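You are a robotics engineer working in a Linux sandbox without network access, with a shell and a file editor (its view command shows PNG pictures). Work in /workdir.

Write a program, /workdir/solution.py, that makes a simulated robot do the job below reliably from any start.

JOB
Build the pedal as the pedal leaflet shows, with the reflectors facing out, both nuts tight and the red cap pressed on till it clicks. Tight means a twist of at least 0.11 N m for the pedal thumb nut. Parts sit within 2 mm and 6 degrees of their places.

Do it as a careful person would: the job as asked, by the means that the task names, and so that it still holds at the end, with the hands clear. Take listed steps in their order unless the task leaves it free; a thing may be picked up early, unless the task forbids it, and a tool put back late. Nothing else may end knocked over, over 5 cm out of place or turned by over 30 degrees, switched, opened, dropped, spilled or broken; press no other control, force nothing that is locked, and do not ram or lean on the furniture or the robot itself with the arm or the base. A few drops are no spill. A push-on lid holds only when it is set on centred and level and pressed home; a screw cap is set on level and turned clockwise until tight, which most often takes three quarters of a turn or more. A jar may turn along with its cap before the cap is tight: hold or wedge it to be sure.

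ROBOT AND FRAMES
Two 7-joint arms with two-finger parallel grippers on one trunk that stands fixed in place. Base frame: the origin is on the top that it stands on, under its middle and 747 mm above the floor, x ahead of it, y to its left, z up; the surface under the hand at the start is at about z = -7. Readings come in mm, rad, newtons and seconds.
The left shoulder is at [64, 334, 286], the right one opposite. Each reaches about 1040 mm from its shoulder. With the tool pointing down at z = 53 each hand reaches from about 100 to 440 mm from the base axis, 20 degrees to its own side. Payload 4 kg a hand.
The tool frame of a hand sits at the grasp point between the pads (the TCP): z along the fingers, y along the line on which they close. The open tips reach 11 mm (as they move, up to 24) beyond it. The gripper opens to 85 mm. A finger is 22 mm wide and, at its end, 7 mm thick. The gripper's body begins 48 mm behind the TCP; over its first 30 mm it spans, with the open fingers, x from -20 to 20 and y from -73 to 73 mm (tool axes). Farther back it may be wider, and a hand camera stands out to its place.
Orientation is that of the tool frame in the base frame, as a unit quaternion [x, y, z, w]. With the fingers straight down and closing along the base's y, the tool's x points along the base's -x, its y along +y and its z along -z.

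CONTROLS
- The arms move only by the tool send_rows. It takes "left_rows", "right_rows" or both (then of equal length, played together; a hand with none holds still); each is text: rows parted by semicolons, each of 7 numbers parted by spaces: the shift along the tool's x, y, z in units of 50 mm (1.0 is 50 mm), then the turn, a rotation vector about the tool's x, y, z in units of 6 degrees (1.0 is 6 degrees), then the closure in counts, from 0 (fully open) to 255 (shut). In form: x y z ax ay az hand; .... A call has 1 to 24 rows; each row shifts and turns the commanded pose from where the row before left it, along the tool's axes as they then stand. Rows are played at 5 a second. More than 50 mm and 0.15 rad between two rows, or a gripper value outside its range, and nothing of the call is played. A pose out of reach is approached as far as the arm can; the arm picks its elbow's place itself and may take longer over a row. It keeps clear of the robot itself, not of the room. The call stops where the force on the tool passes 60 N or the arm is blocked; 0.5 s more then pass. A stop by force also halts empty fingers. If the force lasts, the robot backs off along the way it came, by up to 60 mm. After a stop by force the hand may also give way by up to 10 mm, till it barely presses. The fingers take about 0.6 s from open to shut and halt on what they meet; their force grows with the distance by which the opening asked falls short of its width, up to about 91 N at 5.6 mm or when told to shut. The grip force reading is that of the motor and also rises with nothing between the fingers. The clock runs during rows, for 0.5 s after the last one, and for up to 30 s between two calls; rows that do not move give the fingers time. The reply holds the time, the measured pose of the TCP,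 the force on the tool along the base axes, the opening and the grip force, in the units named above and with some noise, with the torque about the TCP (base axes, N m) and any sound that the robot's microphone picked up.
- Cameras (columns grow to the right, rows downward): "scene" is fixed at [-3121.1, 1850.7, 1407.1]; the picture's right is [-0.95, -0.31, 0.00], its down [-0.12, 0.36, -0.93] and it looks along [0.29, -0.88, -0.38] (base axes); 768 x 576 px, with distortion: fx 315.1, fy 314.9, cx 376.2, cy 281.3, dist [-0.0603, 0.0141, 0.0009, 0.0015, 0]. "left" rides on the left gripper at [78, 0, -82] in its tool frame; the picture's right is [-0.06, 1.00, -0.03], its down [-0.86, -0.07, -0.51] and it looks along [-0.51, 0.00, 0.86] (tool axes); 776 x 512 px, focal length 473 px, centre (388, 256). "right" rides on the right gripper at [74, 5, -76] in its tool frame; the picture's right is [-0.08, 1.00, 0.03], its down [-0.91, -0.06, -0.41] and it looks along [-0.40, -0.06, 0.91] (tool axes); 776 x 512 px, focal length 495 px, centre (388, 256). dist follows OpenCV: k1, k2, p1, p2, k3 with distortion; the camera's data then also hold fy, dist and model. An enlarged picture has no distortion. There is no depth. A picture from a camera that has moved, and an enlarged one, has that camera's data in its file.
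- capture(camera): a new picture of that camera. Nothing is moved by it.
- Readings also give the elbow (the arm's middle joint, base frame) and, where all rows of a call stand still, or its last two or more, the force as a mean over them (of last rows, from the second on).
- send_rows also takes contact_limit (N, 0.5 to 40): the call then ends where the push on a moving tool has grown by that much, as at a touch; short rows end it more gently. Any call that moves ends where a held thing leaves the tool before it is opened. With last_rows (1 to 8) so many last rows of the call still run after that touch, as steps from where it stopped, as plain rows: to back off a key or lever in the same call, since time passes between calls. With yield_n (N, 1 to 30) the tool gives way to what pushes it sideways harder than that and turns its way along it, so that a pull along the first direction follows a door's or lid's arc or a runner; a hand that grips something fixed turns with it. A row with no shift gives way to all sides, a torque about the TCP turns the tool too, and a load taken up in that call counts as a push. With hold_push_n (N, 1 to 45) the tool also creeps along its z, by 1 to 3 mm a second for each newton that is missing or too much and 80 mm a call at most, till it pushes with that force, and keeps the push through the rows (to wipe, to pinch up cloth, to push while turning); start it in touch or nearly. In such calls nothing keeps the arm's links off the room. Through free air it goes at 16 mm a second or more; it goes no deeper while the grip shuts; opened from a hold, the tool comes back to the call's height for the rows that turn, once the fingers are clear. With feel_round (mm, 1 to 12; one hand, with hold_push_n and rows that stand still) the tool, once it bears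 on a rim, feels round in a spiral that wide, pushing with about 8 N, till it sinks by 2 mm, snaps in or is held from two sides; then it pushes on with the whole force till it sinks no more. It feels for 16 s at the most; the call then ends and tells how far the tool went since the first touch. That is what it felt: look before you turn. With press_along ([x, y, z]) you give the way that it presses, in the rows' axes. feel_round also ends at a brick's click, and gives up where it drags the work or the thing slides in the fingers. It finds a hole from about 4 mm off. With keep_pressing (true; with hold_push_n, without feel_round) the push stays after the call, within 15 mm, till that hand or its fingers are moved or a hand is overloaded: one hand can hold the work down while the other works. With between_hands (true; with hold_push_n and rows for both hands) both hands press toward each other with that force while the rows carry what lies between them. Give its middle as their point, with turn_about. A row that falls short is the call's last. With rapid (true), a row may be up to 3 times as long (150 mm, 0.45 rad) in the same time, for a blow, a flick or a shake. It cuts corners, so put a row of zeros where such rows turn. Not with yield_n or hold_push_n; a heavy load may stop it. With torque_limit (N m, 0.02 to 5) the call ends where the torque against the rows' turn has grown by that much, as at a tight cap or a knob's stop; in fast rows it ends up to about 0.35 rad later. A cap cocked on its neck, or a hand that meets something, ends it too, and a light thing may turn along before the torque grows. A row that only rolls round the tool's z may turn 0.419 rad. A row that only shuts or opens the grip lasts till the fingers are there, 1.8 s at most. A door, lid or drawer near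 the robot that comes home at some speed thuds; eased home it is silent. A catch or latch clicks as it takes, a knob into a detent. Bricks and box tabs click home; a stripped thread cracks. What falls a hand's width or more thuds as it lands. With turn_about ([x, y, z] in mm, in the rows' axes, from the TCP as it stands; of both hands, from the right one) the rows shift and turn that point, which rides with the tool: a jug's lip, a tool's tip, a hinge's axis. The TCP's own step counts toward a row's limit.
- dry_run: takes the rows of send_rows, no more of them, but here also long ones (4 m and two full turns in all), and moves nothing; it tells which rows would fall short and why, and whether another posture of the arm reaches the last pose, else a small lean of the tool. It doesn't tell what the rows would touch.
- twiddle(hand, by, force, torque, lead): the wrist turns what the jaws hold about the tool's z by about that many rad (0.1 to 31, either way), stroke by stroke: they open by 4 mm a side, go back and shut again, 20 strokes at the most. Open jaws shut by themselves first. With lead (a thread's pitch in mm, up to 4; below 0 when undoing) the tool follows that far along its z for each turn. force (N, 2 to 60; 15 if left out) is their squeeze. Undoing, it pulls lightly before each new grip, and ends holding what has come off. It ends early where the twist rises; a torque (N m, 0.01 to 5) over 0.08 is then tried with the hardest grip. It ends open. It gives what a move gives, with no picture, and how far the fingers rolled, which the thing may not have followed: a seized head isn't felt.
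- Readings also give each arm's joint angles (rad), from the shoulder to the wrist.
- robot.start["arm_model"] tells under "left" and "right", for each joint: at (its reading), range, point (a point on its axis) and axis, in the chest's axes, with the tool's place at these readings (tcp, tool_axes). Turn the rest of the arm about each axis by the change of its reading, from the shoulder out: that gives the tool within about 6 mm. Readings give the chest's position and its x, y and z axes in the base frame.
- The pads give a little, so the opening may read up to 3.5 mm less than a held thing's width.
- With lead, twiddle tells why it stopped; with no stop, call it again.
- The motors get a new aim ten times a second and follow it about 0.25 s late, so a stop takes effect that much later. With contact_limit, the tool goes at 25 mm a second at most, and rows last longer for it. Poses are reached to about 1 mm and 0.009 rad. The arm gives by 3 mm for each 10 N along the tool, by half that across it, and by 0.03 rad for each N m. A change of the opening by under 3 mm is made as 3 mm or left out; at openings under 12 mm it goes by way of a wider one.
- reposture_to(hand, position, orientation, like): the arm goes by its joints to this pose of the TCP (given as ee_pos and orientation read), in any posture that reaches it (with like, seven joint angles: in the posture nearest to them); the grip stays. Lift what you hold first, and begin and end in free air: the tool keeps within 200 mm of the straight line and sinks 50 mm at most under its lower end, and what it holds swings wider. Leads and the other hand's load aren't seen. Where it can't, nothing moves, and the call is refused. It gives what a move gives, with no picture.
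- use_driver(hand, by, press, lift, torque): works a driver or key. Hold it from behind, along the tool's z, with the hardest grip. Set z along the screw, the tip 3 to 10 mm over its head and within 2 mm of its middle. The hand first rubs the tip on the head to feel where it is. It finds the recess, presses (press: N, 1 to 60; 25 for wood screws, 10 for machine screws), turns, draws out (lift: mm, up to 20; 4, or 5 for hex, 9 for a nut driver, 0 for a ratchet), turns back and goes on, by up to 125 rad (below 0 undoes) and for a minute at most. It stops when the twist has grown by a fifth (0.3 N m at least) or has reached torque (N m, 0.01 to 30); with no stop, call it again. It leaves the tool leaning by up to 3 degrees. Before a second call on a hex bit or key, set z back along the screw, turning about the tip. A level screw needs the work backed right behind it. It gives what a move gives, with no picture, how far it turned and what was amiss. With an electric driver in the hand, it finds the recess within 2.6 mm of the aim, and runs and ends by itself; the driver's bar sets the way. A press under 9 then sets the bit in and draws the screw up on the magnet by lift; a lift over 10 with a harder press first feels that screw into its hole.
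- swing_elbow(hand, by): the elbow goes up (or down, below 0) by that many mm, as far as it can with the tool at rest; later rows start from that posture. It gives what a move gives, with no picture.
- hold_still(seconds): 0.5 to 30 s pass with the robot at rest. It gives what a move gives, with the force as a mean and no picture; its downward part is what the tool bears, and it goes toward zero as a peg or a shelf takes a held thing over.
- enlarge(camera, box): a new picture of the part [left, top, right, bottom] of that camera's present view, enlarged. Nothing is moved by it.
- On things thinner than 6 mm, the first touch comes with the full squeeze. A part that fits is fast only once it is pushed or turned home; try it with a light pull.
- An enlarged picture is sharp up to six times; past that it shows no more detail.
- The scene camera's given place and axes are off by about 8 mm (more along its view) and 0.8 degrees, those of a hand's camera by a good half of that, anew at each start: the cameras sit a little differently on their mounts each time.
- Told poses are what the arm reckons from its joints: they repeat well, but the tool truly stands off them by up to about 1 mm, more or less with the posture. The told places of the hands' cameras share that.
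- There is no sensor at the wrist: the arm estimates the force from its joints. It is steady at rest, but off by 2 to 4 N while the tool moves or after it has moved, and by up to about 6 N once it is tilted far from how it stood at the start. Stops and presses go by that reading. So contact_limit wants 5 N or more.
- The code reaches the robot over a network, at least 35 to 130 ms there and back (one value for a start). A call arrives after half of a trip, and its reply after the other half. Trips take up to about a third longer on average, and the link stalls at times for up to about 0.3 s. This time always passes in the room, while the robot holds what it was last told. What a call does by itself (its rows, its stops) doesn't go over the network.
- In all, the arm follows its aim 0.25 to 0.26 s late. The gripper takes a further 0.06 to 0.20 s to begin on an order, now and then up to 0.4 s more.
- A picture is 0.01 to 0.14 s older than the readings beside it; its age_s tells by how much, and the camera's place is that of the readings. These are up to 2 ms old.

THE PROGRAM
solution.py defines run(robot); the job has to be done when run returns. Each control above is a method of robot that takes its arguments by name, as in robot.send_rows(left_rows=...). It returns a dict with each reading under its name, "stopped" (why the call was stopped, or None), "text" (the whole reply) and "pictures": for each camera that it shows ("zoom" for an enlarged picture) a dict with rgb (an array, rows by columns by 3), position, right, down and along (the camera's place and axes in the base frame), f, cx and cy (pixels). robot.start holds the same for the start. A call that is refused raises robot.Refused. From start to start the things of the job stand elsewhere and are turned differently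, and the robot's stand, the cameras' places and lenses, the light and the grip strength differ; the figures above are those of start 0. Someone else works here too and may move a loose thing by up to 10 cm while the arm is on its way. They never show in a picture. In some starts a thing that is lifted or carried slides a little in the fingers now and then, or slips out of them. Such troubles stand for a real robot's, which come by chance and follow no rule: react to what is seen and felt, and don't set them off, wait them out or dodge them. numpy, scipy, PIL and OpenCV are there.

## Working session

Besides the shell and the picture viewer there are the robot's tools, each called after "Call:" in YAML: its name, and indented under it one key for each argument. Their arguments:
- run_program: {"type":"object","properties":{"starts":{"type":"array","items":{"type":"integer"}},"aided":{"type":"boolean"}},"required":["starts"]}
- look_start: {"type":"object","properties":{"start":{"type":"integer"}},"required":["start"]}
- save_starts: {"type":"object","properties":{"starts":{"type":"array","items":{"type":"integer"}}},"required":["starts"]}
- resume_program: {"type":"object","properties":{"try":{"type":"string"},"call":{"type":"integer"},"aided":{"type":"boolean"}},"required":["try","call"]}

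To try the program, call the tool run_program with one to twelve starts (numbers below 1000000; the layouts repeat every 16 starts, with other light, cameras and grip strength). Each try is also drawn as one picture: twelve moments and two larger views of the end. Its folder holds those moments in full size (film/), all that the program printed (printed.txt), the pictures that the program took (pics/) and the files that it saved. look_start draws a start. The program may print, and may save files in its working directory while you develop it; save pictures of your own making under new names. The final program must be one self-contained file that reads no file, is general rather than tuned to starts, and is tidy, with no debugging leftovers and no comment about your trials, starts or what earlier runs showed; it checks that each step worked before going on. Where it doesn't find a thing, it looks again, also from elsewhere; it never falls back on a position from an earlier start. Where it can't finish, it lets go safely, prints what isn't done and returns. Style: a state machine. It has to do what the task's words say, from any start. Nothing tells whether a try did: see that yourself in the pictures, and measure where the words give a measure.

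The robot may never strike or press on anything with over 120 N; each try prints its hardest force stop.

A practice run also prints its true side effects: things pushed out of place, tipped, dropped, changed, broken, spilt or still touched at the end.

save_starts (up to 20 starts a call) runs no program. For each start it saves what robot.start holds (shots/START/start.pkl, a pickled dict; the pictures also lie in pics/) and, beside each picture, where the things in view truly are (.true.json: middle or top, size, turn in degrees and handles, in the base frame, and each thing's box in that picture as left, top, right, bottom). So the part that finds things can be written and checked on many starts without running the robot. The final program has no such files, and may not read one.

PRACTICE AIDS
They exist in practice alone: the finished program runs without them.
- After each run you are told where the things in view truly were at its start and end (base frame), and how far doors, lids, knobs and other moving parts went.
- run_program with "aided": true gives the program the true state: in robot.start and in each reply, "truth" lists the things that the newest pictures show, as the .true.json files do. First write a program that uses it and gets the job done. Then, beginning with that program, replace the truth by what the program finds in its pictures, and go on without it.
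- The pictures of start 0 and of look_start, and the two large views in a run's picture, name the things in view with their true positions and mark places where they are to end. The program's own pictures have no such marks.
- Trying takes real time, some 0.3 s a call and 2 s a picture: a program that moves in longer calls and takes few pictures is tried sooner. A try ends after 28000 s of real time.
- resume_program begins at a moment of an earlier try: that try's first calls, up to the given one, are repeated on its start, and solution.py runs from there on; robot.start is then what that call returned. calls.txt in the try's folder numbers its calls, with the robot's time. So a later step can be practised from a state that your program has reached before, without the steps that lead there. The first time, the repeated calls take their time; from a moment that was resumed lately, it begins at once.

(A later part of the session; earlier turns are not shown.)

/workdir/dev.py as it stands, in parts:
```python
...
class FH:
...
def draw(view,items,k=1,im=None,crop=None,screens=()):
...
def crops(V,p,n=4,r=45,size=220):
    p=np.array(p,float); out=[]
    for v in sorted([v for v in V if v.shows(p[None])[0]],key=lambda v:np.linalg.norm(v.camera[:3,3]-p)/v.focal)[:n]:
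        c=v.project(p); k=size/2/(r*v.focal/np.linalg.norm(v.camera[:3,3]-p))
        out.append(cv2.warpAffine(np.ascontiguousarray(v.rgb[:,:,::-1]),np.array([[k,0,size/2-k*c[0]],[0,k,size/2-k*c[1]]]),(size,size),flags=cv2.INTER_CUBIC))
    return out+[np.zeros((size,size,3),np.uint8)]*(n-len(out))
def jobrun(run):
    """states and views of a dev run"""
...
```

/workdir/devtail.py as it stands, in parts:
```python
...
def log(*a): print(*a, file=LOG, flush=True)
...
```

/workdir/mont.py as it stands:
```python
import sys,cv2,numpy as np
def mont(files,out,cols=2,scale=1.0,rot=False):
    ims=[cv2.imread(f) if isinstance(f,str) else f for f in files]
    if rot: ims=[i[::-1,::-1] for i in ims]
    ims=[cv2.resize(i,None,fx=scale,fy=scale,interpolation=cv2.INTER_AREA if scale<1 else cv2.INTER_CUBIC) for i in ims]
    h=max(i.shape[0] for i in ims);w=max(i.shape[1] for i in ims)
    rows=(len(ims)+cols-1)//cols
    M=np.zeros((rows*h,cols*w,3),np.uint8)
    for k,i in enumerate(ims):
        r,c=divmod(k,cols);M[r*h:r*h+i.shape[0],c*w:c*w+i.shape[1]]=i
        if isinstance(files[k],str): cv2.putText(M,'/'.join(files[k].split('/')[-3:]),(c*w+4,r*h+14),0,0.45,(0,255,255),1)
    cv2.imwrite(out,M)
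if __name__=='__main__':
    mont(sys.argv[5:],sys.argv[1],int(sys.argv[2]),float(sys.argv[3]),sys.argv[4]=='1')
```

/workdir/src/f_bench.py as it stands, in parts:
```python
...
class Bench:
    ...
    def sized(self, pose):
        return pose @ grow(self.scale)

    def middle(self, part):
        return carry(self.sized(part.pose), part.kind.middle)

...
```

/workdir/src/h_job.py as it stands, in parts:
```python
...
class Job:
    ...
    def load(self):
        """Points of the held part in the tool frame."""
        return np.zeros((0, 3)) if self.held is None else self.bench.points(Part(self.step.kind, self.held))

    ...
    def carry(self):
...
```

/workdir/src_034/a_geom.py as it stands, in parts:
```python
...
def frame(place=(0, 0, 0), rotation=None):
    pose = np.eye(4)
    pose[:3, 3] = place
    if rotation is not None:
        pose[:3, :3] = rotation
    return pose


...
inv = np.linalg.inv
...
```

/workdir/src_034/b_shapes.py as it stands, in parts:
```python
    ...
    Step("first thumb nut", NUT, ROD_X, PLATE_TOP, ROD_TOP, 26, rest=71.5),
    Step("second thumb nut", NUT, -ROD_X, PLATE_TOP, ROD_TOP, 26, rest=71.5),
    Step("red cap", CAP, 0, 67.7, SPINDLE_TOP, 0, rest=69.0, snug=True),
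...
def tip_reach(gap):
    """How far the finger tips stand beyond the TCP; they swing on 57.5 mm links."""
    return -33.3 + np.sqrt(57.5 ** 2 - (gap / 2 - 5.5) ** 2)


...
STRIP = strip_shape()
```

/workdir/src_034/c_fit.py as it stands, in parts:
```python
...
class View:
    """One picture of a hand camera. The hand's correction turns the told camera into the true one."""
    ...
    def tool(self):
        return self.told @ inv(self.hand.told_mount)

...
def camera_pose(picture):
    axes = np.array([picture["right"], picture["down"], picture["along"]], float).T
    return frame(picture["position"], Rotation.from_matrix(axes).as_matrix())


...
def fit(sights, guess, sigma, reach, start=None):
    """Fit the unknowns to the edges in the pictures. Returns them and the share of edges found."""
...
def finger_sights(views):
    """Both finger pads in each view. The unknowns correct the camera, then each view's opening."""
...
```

```bash
cd /workdir && head -20 runs/039_start98/log.txt | cut -c1-200; grep -n -A14 "^PICK end plate" runs/039_start98/log.txt | cut -c1-200 | head -24; cat dev.py dv.py
```

```text
SURVEY lower bearing call 0 t0
    find_jig #15 1.3s [241.18  85.67  41.3 ] yaw-90.4 tilt[ 0. -0.]
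    cal left [-1.33  0.02 -3.92] -> [-1.89  0.04 -3.9 ] [-0.1   0.47  0.15] board [291.89  85.35   4.21] yaw-90.4 tilt[ 0. -0.] jig [241.43  84.68  42.  ] yaw-90.3 tilt[ 0. -0.] s0.9172
    cal right [ 1.93 -0.93 13.84] -> [ 2.29 -0.85 13.32] [ 0.13 -0.18 -0.22] board [294.73  82.56   3.01] yaw-90.5 tilt[ 0. -0.] jig [243.7   84.09  41.07] yaw-90.5 tilt[ 0. -0.] s0.9239
    take_stock #19 11.4s scale 0.921 board [293.31  83.95   3.61] yaw-90.4 tilt[ 0. -0.]
        red cap m0.77 [ 302.15 -317.71   -7.64] yaw0.0 tilt[0. 0.]
        bearing m0.67 [223.89 -64.03  10.29] yaw-0.0 tilt[-0.  0.]
        bearing m0.66 [ 223.22 -128.81   10.37] yaw0.0 tilt[-0.  0.]
        thumb nut m0.60 [242.94 -19.23   3.05] yaw-0.0 tilt[0. 0.]
        reflector m0.60 [315.21 358.51   3.17] yaw79.6 tilt[ 0. -0.]
        thumb nut m0.59 [290.88 -79.32   3.02] yaw0.0 tilt[0. 0.]
        reflector m0.55 [305.57 276.24   3.04] yaw81.6 tilt[-0. -0.]
        barrel m0.51 [ 188.91 -278.05   -7.99] yaw-0.0 tilt[ 0. -0.]
        tread block m0.49 [153.06 292.44  -6.87] yaw-10.3 tilt[ 0. -0.]
        tread block m0.45 [141.23 234.63  -7.59] yaw80.5 tilt[ 0. -0.]
        end plate m0.34 [241.77  85.08  41.48] yaw89.7 tilt[ 0. -0.]
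CHOOSE lower bearing call 57 t79
PICK lower bearing call 57 t79
    plan left [223.89 -64.03  34.39] head-60 pitch0 w17.5 open29 cost0 seat pur6.0
    confirm #20 0.0s bearing m0.90 [222.22 -62.35  10.32] yaw-0.0 tilt[ 0. -0.] moved[-1.7  1.7  0. ]
113:PICK end plate call 238 t390
114-  >> pick: there is no room to take the end plate
115-RECOVER end plate call 238 t390
116-CHOOSE end plate call 239 t391
117-INSPECT end plate call 239 t391
118-    study #50 0.7s end plate m0.70 [243.4   84.11  40.73] yaw89.5 tilt[ 0. -0.]
119:PICK end plate call 246 t398
120-  >> pick: there is no room to take the end plate
121-RECOVER end plate call 246 t398
122-CHOOSE end plate call 246 t398
123-INSPECT end plate call 246 t398
124-    study #52 0.7s end plate m0.67 [243.53  84.    40.4 ] yaw89.6 tilt[ 0. -0.]
125:PICK end plate call 252 t405
126-  >> pick: there is no room to take the end plate
127-RECOVER end plate call 252 t405
128-CHOOSE end plate call 252 t405
129-INSPECT end plate call 252 t405
130-    study #54 0.7s end plate m0.65 [243.61  83.95  40.25] yaw89.7 tilt[ 0. -0.]
131:PICK end plate call 258 t412
132-  >> pick: there is no room to take the end plate
133-RECOVER end plate call 258 t412
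134-CHOOSE end plate call 258 t412
135-INSPECT end plate call 258 t412
136-    study #56 0.7s end plate m0.63 [243.62  84.03  40.06] yaw89.8 tilt[ 0. -0.]
import glob,functools,pickle,json,sys,time
for _f in sorted(glob.glob('/workdir/src/*.py')): exec(compile(open(_f).read(),_f,'exec'))
from dv import load,shots
from mont import mont
class FH:
    def __init__(s,name): s.name=name; s.correction=np.eye(4); s.told_mount=None; s.white=np.full(3,130.)
    mount=property(lambda s:s.told_mount@s.correction)
def views(run):
    S=shots(run); H={n:FH(n) for n in ('left','right')}; V=[]
    for n in H:
        M=[inv(frame(d[n+'_ee_pos'],Rotation.from_quat(d[n+'_orientation']).as_matrix()))@camera_pose(d['pic']) for d in S if d['hand']==n]
        if M: H[n].told_mount=frame(np.median([m[:3,3] for m in M],0),Rotation.from_matrix([m[:3,:3] for m in M]).mean().as_matrix())
    for d in S:
        v=View(d['pic'],H[d['hand']],d[d['hand']+'_finger_gap']); v.d=d; V.append(v)
    return V,H
def draw(view,items,k=1,im=None,crop=None,screens=()):
    im=cv2.resize(view.rgb[:,:,::-1],None,fx=k,fy=k,interpolation=cv2.INTER_CUBIC) if im is None else im
    allp=[]
    for shape,pose in items:
        ch,w=Sight(view,shape,lambda x:inv(view.camera)@pose,screens).visible(None)
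        P=(view.project(carry(pose,shape.points[ch]))+.5)*k-.5; allp+=list(P)
        for p in P: cv2.circle(im,(int(p[0]*16),int(p[1]*16)),12,(0,255,0),-1,cv2.LINE_AA,4)
    if crop and allp:
        c=(np.min(allp,0)+np.max(allp,0))/2; r=max(np.ptp(allp,axis=0).max()/2*1.25,20)
        M=np.array([[crop/2/r,0,crop/2-c[0]*crop/2/r],[0,crop/2/r,crop/2-c[1]*crop/2/r]]); im=cv2.warpAffine(im,M,(crop,crop),flags=cv2.INTER_AREA)
    return im
def rectify(view,pose,xr,yr,res,grid=True,gain=1):
    xs=np.arange(xr[0],xr[1],1/res);ys=np.arange(yr[1],yr[0],-1/res)
    G=np.stack([*np.meshgrid(xs,ys),np.zeros((len(ys),len(xs)))],-1)
    im=np.ascontiguousarray(sample(view.rgb,view.project(carry(pose,G)))[:,:,::-1])
    if gain!=1: im=(255*(im/255.)**(1/gain)).astype(np.uint8)
    if grid:
        st=1 if res>=12 else 5
        for x in range(int(np.ceil(xr[0]/st))*st,int(xr[1])+1,st):
            for y in range(int(np.ceil(yr[0]/st))*st,int(yr[1])+1,st):
                p=(int(round((x-xr[0])*res)),int(round((yr[1]-y)*res))); big=x%(5*st)==0 and y%(5*st)==0
                cv2.circle(im,p,2 if big else 0,(0,255,255) if big else (0,255,0),-1)
                if big: cv2.putText(im,'%d,%d'%(x,y),(p[0]+2,p[1]-2),0,.33,(0,255,255))
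    return im
KN={'pedal bearing':BEARING,'pedal barrel':BARREL,'rubber tread block':BLOCK,'pedal reflector':REFLECTOR,'pedal end plate':PLATE,'pedal thumb nut':NUT,'dust cap':CAP}
def oldbench(r,noise=0.):
    C,J,s,T=pickle.load(open('/workdir/CAL.pkl','rb'))[r]; V,H=views(r)
    for n in H: H[n].correction=C[n]@correction_of(noise*np.random.normal(size=6)*[.3,.3,.3,.12,.12,.12])
    b=Bench(J@frame(np.array([0,55,-41.2])*s),s,np.array([[0,0],[60,330],[60,-330.]])); b.jig=J
    for h in H.values(): h.white=b.board_colour([v for v in V if v.hand is h])
    b.map_table(V); return b,V,T
def crops(V,p,n=4,r=45,size=220):
    p=np.array(p,float); out=[]
    for v in sorted([v for v in V if v.shows(p[None])[0]],key=lambda v:np.linalg.norm(v.camera[:3,3]-p)/v.focal)[:n]:
        c=v.project(p); k=size/2/(r*v.focal/np.linalg.norm(v.camera[:3,3]-p))
        out.append(cv2.warpAffine(np.ascontiguousarray(v.rgb[:,:,::-1]),np.array([[k,0,size/2-k*c[0]],[0,k,size/2-k*c[1]]]),(size,size),flags=cv2.INTER_CUBIC))
    return out+[np.zeros((size,size,3),np.uint8)]*(n-len(out))
def jobrun(run):
    """states and views of a dev run"""
    G=globals(); G.setdefault('Spy',type('Spy',(),{}))
    if 'thaw' not in G: s=open('/workdir/devjob.py').read(); exec(s[s.index('KINDS ='):s.index('STATES =')],G)
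    S=pickle.load(open(f'runs/{run}/states.pkl','rb'))
    def at(pic):
        st=[x for x in S if x[1]<=pic][-1]; st=st if st[2]!='survey' else S[S.index(st)+1]
        j=object.__new__(Job); vars(j).update(thaw(st[3],None,{})); j.state=st[2]; return j
    def view(pic,job):
        d=load(glob.glob(f'runs/{run}/s{pic:03d}_*.pkl')[0]); v=View(d['pic'],[h for h in job.hands if h.name==d['hand']][0],d[d['hand']+'_finger_gap']); v.d=d; return v
    return S,at,view
import pickle,glob,cv2,numpy as np,json,sys
from mont import mont
np.set_printoptions(precision=2,suppress=True,linewidth=200)
def load(f):
    d=pickle.load(open(f,'rb'))
    if d['pic']['rgb'].ndim<3: d['pic']['rgb']=cv2.imdecode(d['pic']['rgb'],1)
    d['file']=f
    return d
def shots(run): return [load(f) for f in sorted(glob.glob(f'runs/{run}/s[0-9]*.pkl'))]
def bgr(d):
    im=np.ascontiguousarray(d['pic']['rgb'][:,:,::-1]); cv2.putText(im,d['file'][5:-4],(4,14),0,0.45,(0,255,255),1); return im
if __name__=='__main__':
    # dv.py cols scale run idx,idx,.. [run idx,..]
    ims=[]
    for run,idx in zip(sys.argv[3::2],sys.argv[4::2]):
        fs=sorted(glob.glob(f'runs/{run}/s[0-9]*.pkl'))
        ims+=[bgr(load(fs[int(i)])) for i in idx.split(',')] if idx!='all' else [bgr(load(f)) for f in fs]
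    mont(ims,'v/a.png',int(sys.argv[1]),float(sys.argv[2]))
```

```bash
cd /workdir && sed -n '/^PICK second reflector/,/The second reflector is home/p' runs/039_start96/log.txt | cut -c1-170; sed -n '/^CHOOSE second thumb nut/,$p' runs/039_start96/log.txt | grep -v "^CHOOSE\|^RECOVER" | cut -c1-150 | sed 's/second thumb nut //' | head -110
```

```text
PICK second reflector call 227 t388
    plan right [266.62  65.2   76.2 ] head94 pitch0 w11.7 open24 cost1 seat pur11.0
    confirm #48 0.0s reflector m0.78 [266.18  66.15   6.82] yaw94.3 tilt[-0.  0.] moved[-0.4  1.  -0.1]
CARRY second reflector call 235 t398
    follow_jig #50 0.0s jig m0.57 [ 206.19 -105.9    48.75] yaw-84.9 tilt[-0.  0.] sz-0.002
    find_in_hand #50 0.0s reflector m0.70 d[0.27 0.13 0.51] r[-0.44 -0.5   0.16] sz-0.012
    follow_block #50 0.0s m0.67 [-28.58   0.19  -0.03] yaw-180.0 tilt[-0. -0.]
INSERT second reflector call 238 t400
CHECK second reflector call 243 t410
    follow_jig #51 0.0s jig m0.55 [ 206.82 -104.65   48.74] yaw-84.9 tilt[-0.  0.] sz-0.008
    find_on_jig #51 0.4s second reflector m0.65 [-0.34  0.13  2.79] yaw0.1 tilt[ 0.8 -0.4]
  >> check: the second reflector stands 2.8 mm high
PRESS second reflector call 246 t412
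CHECK second reflector call 251 t421
    follow_jig #52 0.0s jig m0.63 [ 205.22 -104.85   48.73] yaw-84.8 tilt[-0.  0.] sz-0.013
    find_on_jig #52 0.4s second reflector m0.82 [-0.38  0.71  2.02] yaw-1.2 tilt[0.4 0.4]
  >> check: the second reflector stands 2.0 mm high
PRESS second reflector call 254 t424
CHECK second reflector call 259 t433
    follow_jig #53 0.0s jig m0.54 [ 206.84 -104.78   48.73] yaw-85.0 tilt[-0.  0.] sz-0.014
    find_on_jig #53 0.4s second reflector m0.65 [-0.2   0.16  2.53] yaw0.3 tilt[ 0.7 -0.5]
  >> check: the second reflector stands 2.5 mm high
PICK second reflector call 262 t436
  >> pick: there is no room to take the reflector
RECOVER second reflector call 262 t436
CHECK second reflector call 263 t437
    follow_jig #54 0.0s jig m0.63 [ 205.27 -105.     48.73] yaw-84.8 tilt[-0.  0.] sz-0.014
    find_on_jig #54 0.4s second reflector m0.78 [-0.88  0.23  0.55] yaw-1.9 tilt[0.1 0.5]
    follow_block #54 0.0s m0.61 [-28.05  -0.12  -0.05] yaw-178.9 tilt[ 0. -0.]
  >> The second reflector is home.
INSPECT call 312 t649
    study #64 3.3s thumb nut m0.43 [ 161.55 -294.26   -2.08] yaw-91.6 tilt[-44.5   1.3]
PICK call 324 t677
    plan right [ 163.66 -294.32   23.46] head-2 pitch-38 w18.1 open30 cost27 STAGE pur2.9
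    confirm #65 0.1s thumb nut m0.21 [ 158.88 -294.83   -1.98] yaw-91.2 tilt[-44.5   1. ] moved[-2.7 -0.6  0.1]
INSPECT call 333 t704
    study #67 3.3s thumb nut m0.42 [ 161.76 -294.37   -2.14] yaw-92.6 tilt[-44.5   2. ]
PICK call 345 t730
    plan left [ 150.43 -289.79   24.98] head10 pitch0 w18.1 open30 cost49 STAGE pur4.2
  >> pick: the left arm can't follow the planned way
INSPECT call 351 t749
    study #69 3.3s thumb nut m0.46 [ 161.39 -295.12   -1.08] yaw-100.4 tilt[-43.8   8. ]
PICK call 359 t763
    plan left [ 157.72 -294.45   25.44] head-10 pitch-20 w18.1 open24 cost38 STAGE-SLIDE pur4.5
    confirm #70 0.0s thumb nut m0.43 [ 164.64 -295.05   -1.14] yaw-88.0 tilt[-44.5  -1.6] moved[ 3.3  0.1 -0.1]
PICK call 364 t779
    plan right [ 164.23 -295.06   26.37] head2 pitch-30 w18.1 open30 cost32 STAGE pur2.4
    confirm #71 0.1s thumb nut m0.31 [ 164.27 -294.68   -1.14] yaw-90.9 tilt[-44.5   0.7] moved[-0.4  0.4  0. ]
INSPECT call 373 t803
    study #73 3.2s thumb nut m0.44 [ 161.67 -295.15   -1.23] yaw-102.1 tilt[-43.5   9.3]
PICK call 385 t829
    plan left [ 158.08 -293.71   23.3 ] head-0 pitch-20 w19.2 open31 cost78 STAGE-SLIDE pur6.3
    confirm #74 0.0s thumb nut m0.40 [ 164.75 -294.14   -1.3 ] yaw-86.4 tilt[-44.4  -2.8] moved[ 3.1  1.  -0.1]
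PICK call 390 t844
    plan left [ 164.34 -294.17   26.37] head4 pitch-30 w18.1 open30 cost40 STAGE pur2.3
    confirm #75 0.1s thumb nut m0.30 [ 164.99 -294.73   -1.35] yaw-91.0 tilt[-44.5   0.8] moved[ 0.2 -0.6 -0.1]
INSPECT call 394 t848
    study #77 3.3s thumb nut m0.47 [ 161.77 -294.84   -1.09] yaw-100.7 tilt[-43.8   8.2]
PICK call 402 t862
    plan left [ 161.36 -294.76   26.37] head-11 pitch-30 w18.1 open24 cost44 STAGE-SLIDE pur2.4
    confirm #78 0.1s thumb nut m0.32 [ 159.04 -294.8    -1.02] yaw-92.7 tilt[-44.5   2.1] moved[-2.7  0.   0.1]
INSPECT call 407 t879
    study #80 3.2s thumb nut m0.46 [ 161.35 -294.07   -1.2 ] yaw-93.3 tilt[-44.5   2.6]
PICK call 415 t894
    plan left [ 157.63 -293.85   23.36] head-3 pitch-20 w18.1 open30 cost61 STAGE-SLIDE pur6.3
    confirm #81 0.0s thumb nut m0.43 [ 164.74 -294.41   -1.29] yaw-85.9 tilt[-44.4  -3.2] moved[ 3.4 -0.3 -0.1]
PICK call 420 t910
    plan left [ 164.33 -294.44   26.37] head4 pitch-30 w18.1 open30 cost67 STAGE pur2.3
    confirm #82 0.1s thumb nut m0.30 [ 165.1  -294.75   -1.3 ] yaw-91.3 tilt[-44.5   1. ] moved[ 0.4 -0.3 -0. ]
INSPECT call 424 t914
    study #84 3.3s thumb nut m0.56 [ 165.35 -292.18    2.3 ] yaw-90.7 tilt[-39.1  -1.1]
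PICK call 432 t928
    plan left [ 170.31 -292.04   26.37] head-178 pitch45 w18.1 open30 cost37 STAGE-SLIDE pur4.0
    confirm #85 0.1s thumb nut m0.23 [ 164.53 -293.26    2.28] yaw-82.5 tilt[-38.6  -6.7] moved[-0.8 -1.1 -0. ]
INSPECT call 436 t940
    study #87 3.3s thumb nut m0.56 [ 165.57 -291.9     2.14] yaw-90.5 tilt[-39.1  -1.2]
PICK call 445 t960
    plan left [ 162.64 -291.99   29.34] head2 pitch-20 w18.1 open30 cost59 STAGE-SLIDE pur5.1
    confirm #88 0.1s thumb nut m0.63 [ 166.82 -294.21    2.04] yaw-91.8 tilt[-39.1  -0.4] moved[ 1.2 -2.3 -0.1]
  >> pick: the fingers closed to 14.3 mm, not on the thumb nut
INSPECT call 456 t985
    study #91 3.2s thumb nut m0.51 [ 162.07 -298.48   -0.01] yaw-99.7 tilt[-43.9   7.5]
PICK call 463 t992
    plan right [ 161.46 -292.12   26.05] head3 pitch-29 w18.1 open30 cost71 STAGE-SLIDE pur3.3
    confirm #92 0.1s thumb nut m0.38 [ 163.26 -296.53   -0.03] yaw-83.0 tilt[-44.2  -5.4] moved[ 1.2  2.  -0. ]
PICK call 470 t1011
    plan right [ 165.35 -296.27   23.46] head7 pitch-38 w18.1 open30 cost53 STAGE pur4.5
    confirm #93 0.1s thumb nut m0.41 [ 163.69 -295.2    -0.1 ] yaw-88.2 tilt[-44.5  -1.4] moved[ 0.4  1.3 -0.1]
INSPECT call 474 t1017
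    study #95 3.3s thumb nut m0.60 [ 162.13 -293.53    1.96] yaw-67.2 tilt[-39.3   2.1]
PICK call 484 t1038
    plan right [ 164.99 -293.69   26.52] head-3 pitch-38 w18.1 open30 cost52 STAGE-SLIDE pur4.8
    confirm #96 0.1s thumb nut m0.49 [ 155.41 -295.97   11.87] yaw-65.8 tilt[39.3 -1.2] moved[-6.7 -2.4  9.9]
INSPECT call 494 t1066
    study #98 3.4s thumb nut m0.58 [ 162.05 -293.69    1.51] yaw-70.8 tilt[-39.3   1.9]
PICK call 504 t1087
    plan left [ 161.35 -287.88   25.6 ] head12 pitch-29 w18.1 open30 cost91 STAGE-SLIDE pur6.2
    confirm #99 0.0s thumb nut m0.72 [ 163.83 -293.98    1.47] yaw-71.2 tilt[-39.3   2.2] moved[ 1.8 -0.3 -0. ]
SLIDE call 513 t1109
INSPECT call 518 t1117
    study #102 3.1s thumb nut m0.53 [ 130.77 -285.06    1.63] yaw-71.0 tilt[-39.3   2. ]
PICK call 526 t1131
    plan left [ 140.06 -285.53   19.46] head177 pitch52 w18.1 open30 cost69 STAGE pur5.4
    confirm #103 0.1s thumb nut m0.77 [ 128.06 -287.46    1.61] yaw-71.3 tilt[-39.3   2.2] moved[-2.7 -2.4 -0. ]
PICK call 530 t1144
    plan left [ 134.06 -287.8    22.73] head-3 pitch-38 w18.1 open30 cost78 STAGE-SLIDE pur5.6
  >> pick: the left arm fell short of its aim
INSPECT call 536 t1158
    study #105 3.3s thumb nut m0.44 [ 127.4  -287.39   -2.17] yaw-95.1 tilt[-44.3   4. ]
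PICK call 544 t1172
    plan left [ 128.76 -278.56   23.76] head-135 pitch45 w19.6 open32 cost81 STAGE pur3.9
    confirm #106 0.1s thumb nut m0.29 [ 127.64 -288.39   -2.13] yaw-92.1 tilt[-44.5   1.6] moved[ 0.2 -1.   0. ]
INSPECT call 549 t1186
    study #108 3.3s thumb nut m0.47 [ 127.25 -287.25   -1.8 ] yaw-95.2 tilt[-44.3   4. ]
PICK call 560 t1211
    plan left [ 130.29 -287.53   21.78] head-5 pitch-30 w18.1 open30 cost129 STAGE-SLIDE pur4.1
  >> pick: the left arm can't follow the planned way
INSPECT call 566 t1227
    study #110 3.2s thumb nut m0.46 [ 127.39 -287.45   -1.92] yaw-94.5 tilt[-44.4   3.5]
PICK call 574 t1242
    plan right [ 132.23 -290.04   20.86] head-15 pitch-38 w19.1 open25 cost134 STAGE-SLIDE pur3.1
  >> pick: the right arm can't follow the planned way
INSPECT call 583 t1263
    study #112 3.2s thumb nut m0.47 [ 127.15 -287.7    -1.38] yaw-101.2 tilt[-43.7   8.7]
PICK call 593 t1284
    plan right [ 133.24 -282.11   23.17] head-178 pitch49 w18.1 open24 cost71 STAGE pur2.1
  >> pick: the right arm can't follow the planned way
INSPECT call 604 t1312
    study #114 3.2s thumb nut m0.47 [ 127.12 -287.85   -1.29] yaw-101.1 tilt[-43.7   8.6]
PICK call 615 t1333
    plan left [ 128.61 -278.52   23.76] head-135 pitch45 w19.7 open32 cost79 STAGE pur4.5
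    confirm #115 0.1s thumb nut m0.33 [ 127.64 -288.98   -1.29] yaw-101.8 tilt[-43.6   9.1] moved[ 0.5 -1.1  0. ]
SET_DOWN call 625 t1354
    find_in_hand #117 0.0s thumb nut m0.43 d[-0.2   0.17 -0.02] r[-0.21  0.64 -0.  ] sz-0.007
INSPECT call 633 t1370
    study #119 3.2s thumb nut m0.59 [298.68   9.37  17.02] yaw-2.9 tilt[ -2.9 -57.2]
PICK call 640 t1377
    plan left [297.68 -10.72  37.31] head-93 pitch-38 w18.1 open30 cost24 STAGE pur3.3
    confirm #120 0.1s thumb nut m0.20 [298.42  11.91  17.12] yaw-5.5 tilt[ -5.5 -57. ] moved[-0.3  2.5  0.1]
INSPECT call 645 t1404
```

```bash
cd /workdir && cat > t17.py <<'E'
from dev import *
run='039_start96'
S,at,view=jobrun(run)
ims=[]
for pic in (63,64,65,70,83,84,88,101,102,118,119,120):
    j=at(pic); v=view(pic,j); b=j.bench
    p=b.middle(j.part)
    if pic in(101,102): p=np.array([128,-287,5.])
    im=crops([v],p,1,32,300)[0]; cv2.putText(im,str(pic),(4,16),0,.5,(0,255,255)); ims.append(im)
mont(ims,'v/a.png',4,1)
b=at(64).bench; print(b.board_z,b.table_z,b.scale, carry(inv(b.sized(b.board)),[164,-294,0]))
E
python3 t17.py
```

```text
8.267688725901307 -3.533603163446015 0.9834409907789435 [ 186.34 -113.87   -8.41]
```

View /workdir/v/a.png

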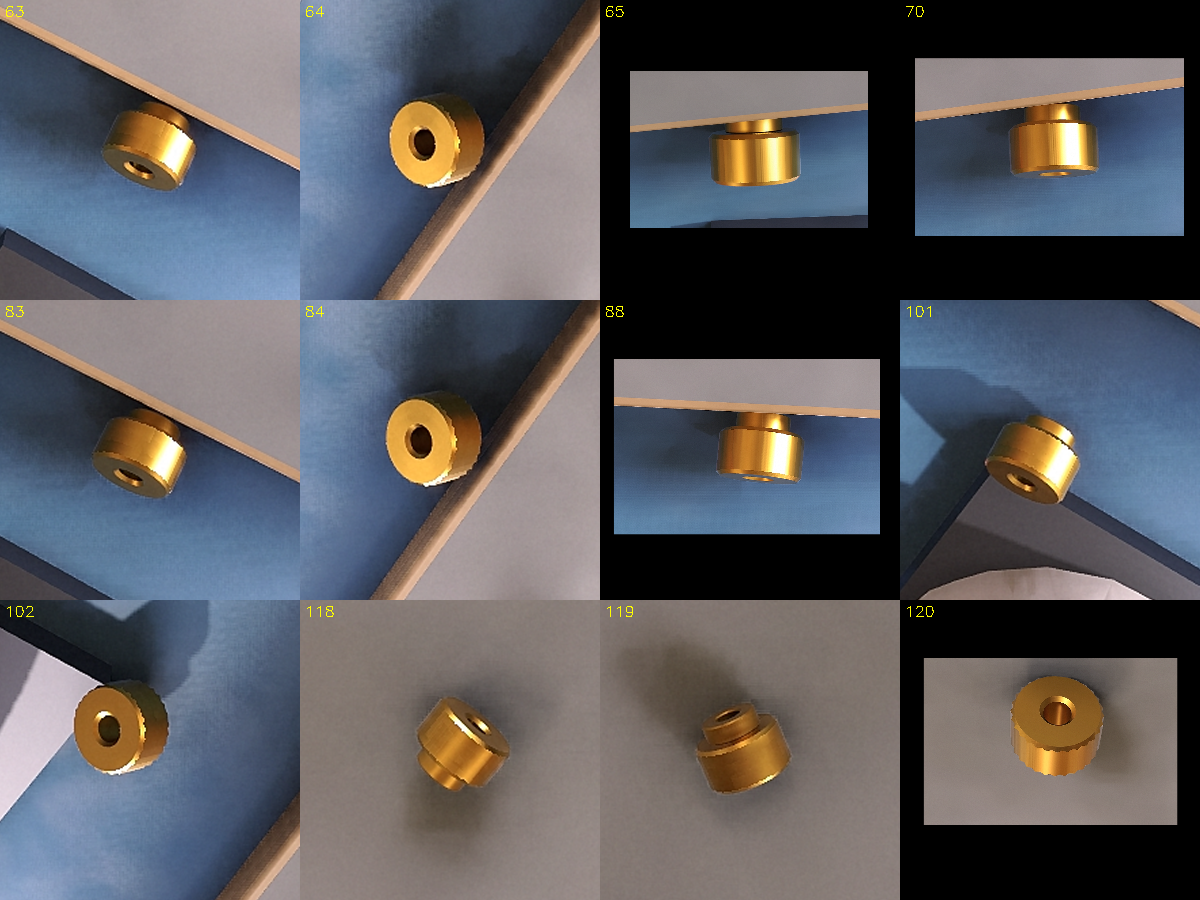

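```bash
cd /workdir && for r in runs/039_start*; do echo $r; grep "    cal " $r/log.txt | sed -E 's/tilt\[[^]]*\]//g' | cut -c1-200; done
```

```text
runs/039_start100
    cal left [2.4  1.11 3.07] -> [2.77 0.97 2.86] [-0.3  -0.02  0.22] board [262.75 -68.51   4.31] yaw-92.5  jig [209.4  -66.21  44.21] yaw-92.6  s0.9685
    cal right [-2.6   0.22 -2.65] -> [-3.23  0.66 -3.25] [ 0.62  0.42 -0.09] board [262.21 -69.19   3.94] yaw-92.5  jig [208.71 -66.21  43.93] yaw-92.6  s0.9705
runs/039_start101
    cal left [-2.14  2.93  1.96] -> [-2.2   2.95  1.74] [-0.04 -0.07 -0.25] board [271.69   9.38   4.24] yaw-93.2  jig [220.39  11.92  42.62] yaw-93.1  s0.9315
    cal right [ 2.95 -3.07  3.32] -> [ 2.86 -3.31  2.73] [-0.02  0.36  0.53] board [272.38  10.78   4.62] yaw-93.3  jig [220.9   11.12  43.02] yaw-93.4  s0.9320
runs/039_start102
    cal left [-0.64 -1.97 -5.66] -> [-0.37 -1.78 -6.37] [ 0.09 -0.17 -0.06] board [307.92  -7.29   5.64] yaw-96.6  jig [254.77  -0.96  45.72] yaw-96.6  s0.9728
    cal right [-0.83 -1.71  8.86] -> [-1.22 -1.42  8.51] [-0.04  0.29 -0.12] board [307.38  -6.84   5.62] yaw-96.5  jig [254.32  -0.95  45.59] yaw-96.5  s0.9701
runs/039_start103
    cal left [ 6.06 -0.36 -6.5 ] -> [ 6.05  0.1  -7.1 ] [0.37 0.13 0.13] board [287.27 202.46   8.27] yaw-92.9  jig [235.48 205.29  47.09] yaw-92.9  s0.9422
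    cal right [ 0.43 -3.63  1.11] -> [ 0.88 -3.3   0.99] [-0.03 -0.46 -0.22] board [286.84 202.85   8.73] yaw-92.9  jig [235.06 205.66  47.48] yaw-92.9  s0.9405
runs/039_start104
    cal left [ 2.64  0.93 -1.01] -> [ 2.68  1.12 -1.23] [-0.04 -0.09 -0.15] board [260.47 -64.     5.4 ] yaw-92.3  jig [209.29 -61.62  43.74] yaw-92.3  s0.9307
    cal right [ 0.7  -1.39 -2.04] -> [ 0.59 -1.16 -2.79] [0.09 0.23 0.38] board [260.44 -64.67   5.64] yaw-92.4  jig [209.18 -62.07  43.93] yaw-92.4  s0.9293
runs/039_start105
    cal left [ 1.08 -0.25  7.97] -> [1.45 0.02 7.34] [ 0.4  -0.21  0.1 ] board [253.62 -66.43   5.75] yaw-95.1  jig [201.15 -61.74  45.05] yaw-95.1  s0.9538
    cal right [-1.52  0.58 -2.55] -> [-1.17  0.58 -3.1 ] [ 0.05 -0.28 -0.23] board [254.11 -66.96   5.16] yaw-95.1  jig [201.68 -62.02  44.43] yaw-95.1  s0.9532
runs/039_start106
    cal left [ 6.05 -5.72  6.31] -> [ 5.9  -5.22  5.83] [ 0.32  0.28 -0.02] board [279.93  17.14   2.39] yaw-90.2  jig [225.16  16.85  43.46] yaw-90.2  s0.9969
    cal right [ 0.07 -3.84  7.58] -> [ 0.3  -3.97  7.24] [-0.2  -0.15 -0.09] board [280.18  16.32   2.08] yaw-90.3  jig [225.23  16.9   43.13] yaw-90.3  s0.9964
runs/039_start107
    cal left [ 0.02 -1.91  1.81] -> [-0.61 -1.65  0.95] [0.1  0.47 0.19] board [267.9   63.25   1.89] yaw-91.6  jig [215.88  64.53  40.9 ] yaw-91.5  s0.9468
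    cal right [0.28 0.44 3.24] -> [0.45 0.91 2.93] [ 0.35 -0.15  0.03] board [268.04  63.01   2.06] yaw-91.6  jig [215.92  64.63  41.01] yaw-91.6  s0.9452
runs/039_start96
    cal left [2.48 0.86 2.4 ] -> [2.44 1.28 2.47] [0.14 0.28 0.24] board [ 258.74 -101.12   11.47] yaw-85.0  jig [ 204.77 -107.45   51.82] yaw-85.3  s0.9793
    cal right [ -6.01   6.03 -13.93] -> [-6.57  0.69 -3.72] [ 0.21 -0.22 -0.91] board [ 260.29 -102.18    5.06] yaw-85.0  jig [ 205.93 -106.49   45.75] yaw-84.9  s0.9876
runs/039_start97
    cal left [-1.28 -4.15  2.54] -> [-1.07 -3.96  1.99] [-0.02 -0.13  0.18] board [267.51 -64.06   8.74] yaw-87.2  jig [216.1  -66.03  47.24] yaw-87.1  s0.9346
    cal right [ 4.62 -3.97  9.86] -> [ 4.64 -3.94  9.52] [-0.08 -0.05 -0.29] board [267.7  -62.94   8.63] yaw-87.1  jig [216.33 -65.75  47.08] yaw-87.1  s0.9332
runs/039_start98
    cal left [-1.33  0.02 -3.92] -> [-1.89  0.04 -3.9 ] [-0.1   0.47  0.15] board [291.89  85.35   4.21] yaw-90.4  jig [241.43  84.68  42.  ] yaw-90.3  s0.9172
    cal right [ 1.93 -0.93 13.84] -> [ 2.29 -0.85 13.32] [ 0.13 -0.18 -0.22] board [294.73  82.56   3.01] yaw-90.5  jig [243.7   84.09  41.07] yaw-90.5  s0.9239
runs/039_start99
    cal left [-0.23  0.22 11.65] -> [ 0.08  0.25 11.14] [ 0.03 -0.28 -0.01] board [267.38 -12.83   9.41] yaw-84.2  jig [212.84 -18.22  50.35] yaw-84.1  s0.9936
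    cal right [-0.44 -2.95 -3.69] -> [-0.04 -3.08 -4.28] [-0.18 -0.22  0.41] board [267.5  -12.63   9.83] yaw-84.1  jig [212.98 -17.69  50.74] yaw-84.1  s0.9931
```

```bash
cd /workdir && cat > t18.py <<'E'
from dev import *
run='039_start96'
S,at,view=jobrun(run)
j=at(0); V=[view(i,j) for i in range(20)]
print([(i,v.hand.name[0],round(v.gap)) for i,v in enumerate(V)])
F=V[5:8]; h=F[0].hand
sights,sigma=finger_sights(F)
for down in (0,-4,4):
  for along in (0,-6,6,-13,13):
    x,q=fit(sights,0*sigma,sigma,8,np.r_[0,down,along,np.zeros(len(sigma)-3)]); print(down,along,x,round(q,3))
x,q=fit(sights,0*sigma,sigma,0,np.r_[-6.57,.69,-3.72,.21,-.22,-.91,np.zeros(len(sigma)-6)]); print('true',x,q)
ims=[]
for v in F:
    ims.append(draw(v,[(STRIP,v.tool@frame([0,s*(v.gap/2+3.95),tip_reach(v.gap)])) for s in(-1,1)])[200:])
mont(ims,'v/a.png',1,1)
E
python3 t18.py
```

```text
[(0, 'r', 85), (1, 'r', 85), (2, 'r', 85), (3, 'r', 85), (4, 'r', 85), (5, 'r', 85), (6, 'r', 50), (7, 'r', 20), (8, 'l', 85), (9, 'l', 85), (10, 'l', 85), (11, 'l', 85), (12, 'l', 85), (13, 'l', 85), (14, 'l', 50), (15, 'l', 20), (16, 'l', 85), (17, 'l', 85), (18, 'r', 85), (19, 'r', 85)]
0 0 [-0.61 -3.89  0.59  0.16 -0.12  0.05 -0.04  0.09 -0.03] 0.421
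0 -6 [ -0.96   6.07 -13.89   0.01  -0.08  -0.36  -0.09   0.05   0.16] 0.37
0 6 [-1.42 -0.   -2.94 -0.   -0.17 -0.56 -0.11  0.04  0.23] 0.478
0 -13 [ -0.96   6.07 -13.9    0.    -0.08  -0.35  -0.1    0.05   0.16] 0.372
0 13 [-1.4   0.   -2.94  0.   -0.18 -0.56 -0.11  0.04  0.24] 0.477
-4 0 [-1.81 -3.75  4.02  0.13 -0.07 -0.32 -0.08  0.03  0.21] 0.405
-4 -6 [-0.61 -3.91  0.59  0.15 -0.11  0.06 -0.03  0.08 -0.04] 0.423
-4 6 [-1.41  0.01 -2.95  0.01 -0.18 -0.57 -0.1   0.04  0.24] 0.481
-4 -13 [-1.41 -0.01 -2.94 -0.   -0.18 -0.56 -0.11  0.04  0.23] 0.479
-4 13 [-1.41  0.   -2.94  0.   -0.18 -0.56 -0.11  0.04  0.24] 0.48
4 0 [ -6.01   6.03 -13.93  -0.14  -0.16  -0.61  -0.16   0.04   0.17] 0.509
4 -6 [ -6.01   6.02 -13.93  -0.14  -0.16  -0.6   -0.16   0.04   0.18] 0.507
4 6 [ -0.96   6.06 -13.93  -0.01  -0.07  -0.35  -0.1    0.04   0.16] 0.369
4 -13 [ -0.96   6.07 -13.91   0.    -0.08  -0.36  -0.1    0.05   0.16] 0.369
4 13 [-3.31  1.87 10.95  0.29 -0.16 -0.01  0.04 -0.06  0.11] 0.361
true [-6.49  0.61 -3.26  0.14 -0.3  -0.94 -0.29  0.07  0.22] 0.9690907966723689
```

View /workdir/v/a.png

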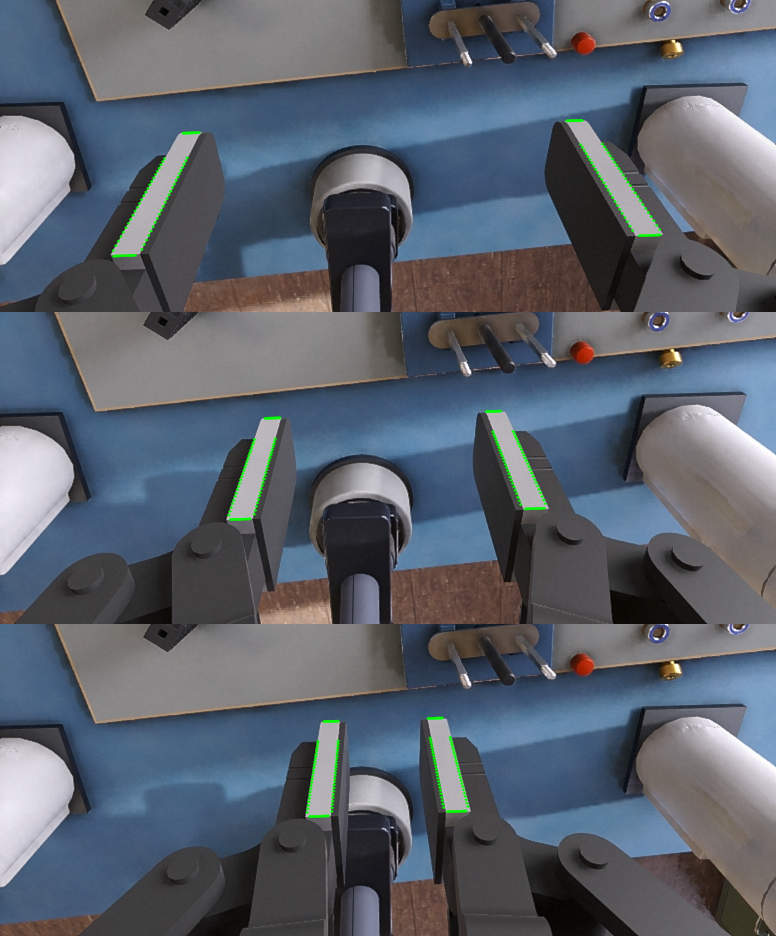

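```bash
cd /workdir && cat > t19.py <<'E'
from dev import *
import os
runs=[r for r in sorted(os.listdir('runs')) if r[:3]>='028' and os.path.exists(f'runs/{r}/states.pkl') and os.path.exists(f'runs/{r}/s015_left.pkl') and open(f'runs/{r}/log.txt').readline().startswith('SURVEY')]
seen=set()
for run in runs[::-1]:
    if run[4:] in seen: continue
    seen.add(run[4:])
    H={n:FH(n) for n in('left','right')}
    out=run
    for n,idx in(('right',(5,6,7)),('left',(13,14,15))):
        D=[load(glob.glob(f'runs/{run}/s{i:03d}_*.pkl')[0]) for i in idx]; d=D[0]
        H[n].told_mount=inv(frame(d[n+'_ee_pos'],Rotation.from_quat(d[n+'_orientation']).as_matrix()))@camera_pose(d['pic'])
        F=[View(d['pic'],H[n],d[n+'_finger_gap']) for d in D]
        sights,sigma=finger_sights(F)
        st=sorted(itertools.product((0,-4,4,-8,8),(0,-4,4,-8,8),(0,-7,7,-14,14)),key=lambda s:np.sum((np.array(s)/sigma[:3])**2))
        t=time.time();Q=[]
        for s in st:
            x,q=fit(sights,0*sigma,sigma,8,np.r_[s,np.zeros(len(sigma)-3)]); Q.append(q)
            if q>.85: break
        out+='  n%d q%.2f wrong%.2f %.1fs %s'%(len(Q),Q[-1],max(Q[:-1],default=0),time.time()-t,x[:3].round())
    print(out)
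E
python3 t19.py
```

```text
039_start99  n1 q0.96 wrong0.00 0.1s [-0. -3. -4.]  n1 q0.97 wrong0.00 0.1s [ 0. -0. 12.]
039_start98  n1 q0.96 wrong0.00 0.1s [ 2. -1. 14.]  n1 q0.96 wrong0.00 0.1s [-1.  0. -4.]
039_start97  n4 q0.95 wrong0.56 0.2s [ 4. -4. 10.]  n1 q0.93 wrong0.00 0.1s [-1. -4.  3.]
039_start96  n6 q0.97 wrong0.51 0.3s [-6.  1. -3.]  n1 q0.98 wrong0.00 0.1s [3. 1. 3.]
039_start107  n1 q0.96 wrong0.00 0.1s [0. 0. 3.]  n1 q0.93 wrong0.00 0.0s [-0. -2.  2.]
039_start106  n3 q0.97 wrong0.50 0.2s [ 0. -4.  8.]  n15 q0.97 wrong0.54 0.8s [ 6. -6.  6.]
039_start105  n1 q0.96 wrong0.00 0.1s [-2.  0. -2.]  n1 q0.94 wrong0.00 0.1s [ 1. -0.  8.]
039_start104  n1 q0.96 wrong0.00 0.1s [ 1. -1. -2.]  n1 q0.95 wrong0.00 0.1s [ 3.  1. -1.]
039_start103  n1 q0.96 wrong0.00 0.1s [ 1. -4.  1.]  n7 q0.97 wrong0.46 0.4s [ 7. -0. -6.]
039_start102  n1 q0.97 wrong0.00 0.1s [-2. -2.  8.]  n1 q0.96 wrong0.00 0.0s [-1. -2. -6.]
039_start101  n1 q0.97 wrong0.00 0.1s [ 3. -3.  3.]  n1 q0.97 wrong0.00 0.1s [-2.  3.  2.]
039_start100  n1 q0.97 wrong0.00 0.0s [-3.  0. -3.]  n1 q0.97 wrong0.00 0.1s [3. 1. 3.]
037_start44  n1 q0.94 wrong0.00 0.1s [-1. -2. -2.]  n1 q0.97 wrong0.00 0.1s [-2. -3.  1.]
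037_start42  n1 q0.95 wrong0.00 0.1s [2. 2. 2.]  n1 q0.94 wrong0.00 0.0s [ 6.  0. -1.]
037_start39  n1 q0.96 wrong0.00 0.1s [ 3. -0. -3.]  n1 q0.96 wrong0.00 0.1s [-2. -1. 10.]
037_start38  n1 q0.97 wrong0.00 0.1s [-2. -1.  7.]  n1 q0.96 wrong0.00 0.0s [ 2. -4.  2.]
037_start37  n1 q0.95 wrong0.00 0.1s [-1. -0.  0.]  n1 q0.96 wrong0.00 0.1s [3. 5. 5.]
037_start35  n1 q0.95 wrong0.00 0.1s [ 4. -3. -0.]  n1 q0.95 wrong0.00 0.1s [-2.  3. -0.]
036_start68  n1 q0.97 wrong0.00 0.1s [-2.  4. -3.]  n1 q0.97 wrong0.00 0.1s [ 2. -2.  1.]
036_start52  n1 q0.95 wrong0.00 0.1s [ 4. -4. -4.]  n1 q0.97 wrong0.00 0.1s [3. 2. 5.]
036_start49  n1 q0.97 wrong0.00 0.1s [-1.  1. -4.]  n1 q0.97 wrong0.00 0.0s [ 1. -4.  3.]
036_start48  n3 q0.96 wrong0.38 0.2s [-3. -3. 13.]  n1 q0.96 wrong0.00 0.1s [1. 8. 7.]
036_start20  n1 q0.96 wrong0.00 0.1s [ 3.  0. -8.]  n3 q0.94 wrong0.38 0.2s [ 1. -6.  6.]
036_start16  n1 q0.97 wrong0.00 0.1s [-0. -4.  4.]  n1 q0.95 wrong0.00 0.0s [-0. -1.  4.]
034_start17  n1 q0.93 wrong0.00 0.1s [ 1. -6. -2.]  n3 q0.96 wrong0.48 0.1s [ 3. -7. -3.]
032_start40  n1 q0.94 wrong0.00 0.1s [ 0. -0.  1.]  n1 q0.94 wrong0.00 0.1s [-1.  0. -4.]
032_start36  n1 q0.96 wrong0.00 0.1s [ 4. -3.  6.]  n1 q0.95 wrong0.00 0.1s [3. 6. 3.]
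031_start46  n1 q0.97 wrong0.00 0.1s [-6. -2. -7.]  n3 q0.97 wrong0.54 0.2s [ 5. -4.  4.]
031_start45  n1 q0.94 wrong0.00 0.1s [-1. -3.  4.]  n1 q0.93 wrong0.00 0.1s [ 3.  2. -2.]
031_start43  n1 q0.94 wrong0.00 0.0s [-2. -1.  7.]  n1 q0.96 wrong0.00 0.1s [-1.  5.  4.]
031_start41  n1 q0.93 wrong0.00 0.1s [-2.  2. -7.]  n1 q0.95 wrong0.00 0.1s [-1. -1. -2.]
031_start34  n1 q0.96 wrong0.00 0.1s [-3.  1. -0.]  n1 q0.97 wrong0.00 0.1s [ 5. -3. -0.]
031_start31  n1 q0.92 wrong0.00 0.1s [-1. -6.  2.]  n1 q0.94 wrong0.00 0.1s [ 1.  3. -1.]
031_start19  n1 q0.96 wrong0.00 0.1s [-3. -0. -2.]  n1 q0.96 wrong0.00 0.1s [-2.  1. -7.]
030_start30  n1 q0.93 wrong0.00 0.1s [ 0. -4. -9.]  n1 q0.96 wrong0.00 0.1s [-1. -2. -5.]
030_start29  n1 q0.96 wrong0.00 0.1s [-1.  0.  5.]  n1 q0.95 wrong0.00 0.1s [ 1. -1. -5.]
030_start27  n2 q0.96 wrong0.45 0.1s [ 3.  5. -0.]  n1 q0.97 wrong0.00 0.1s [-0.  1. -3.]
029_start26  n1 q0.96 wrong0.00 0.1s [1. 2. 2.]  n1 q0.94 wrong0.00 0.1s [1. 4. 3.]
029_start25  n1 q0.96 wrong0.00 0.0s [-2.  2.  7.]  n1 q0.95 wrong0.00 0.1s [ 3.  2. -3.]
029_start22  n1 q0.96 wrong0.00 0.1s [-3.  4.  2.]  n1 q0.96 wrong0.00 0.1s [ 2.  4. -3.]
029_start21  n1 q0.95 wrong0.00 0.1s [-4.  1.  1.]  n2 q0.97 wrong0.45 0.1s [ 1.  4. -8.]
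029_start18  n1 q0.96 wrong0.00 0.1s [-3. -2. -4.]  n1 q0.97 wrong0.00 0.1s [ 1. -6. -6.]
```

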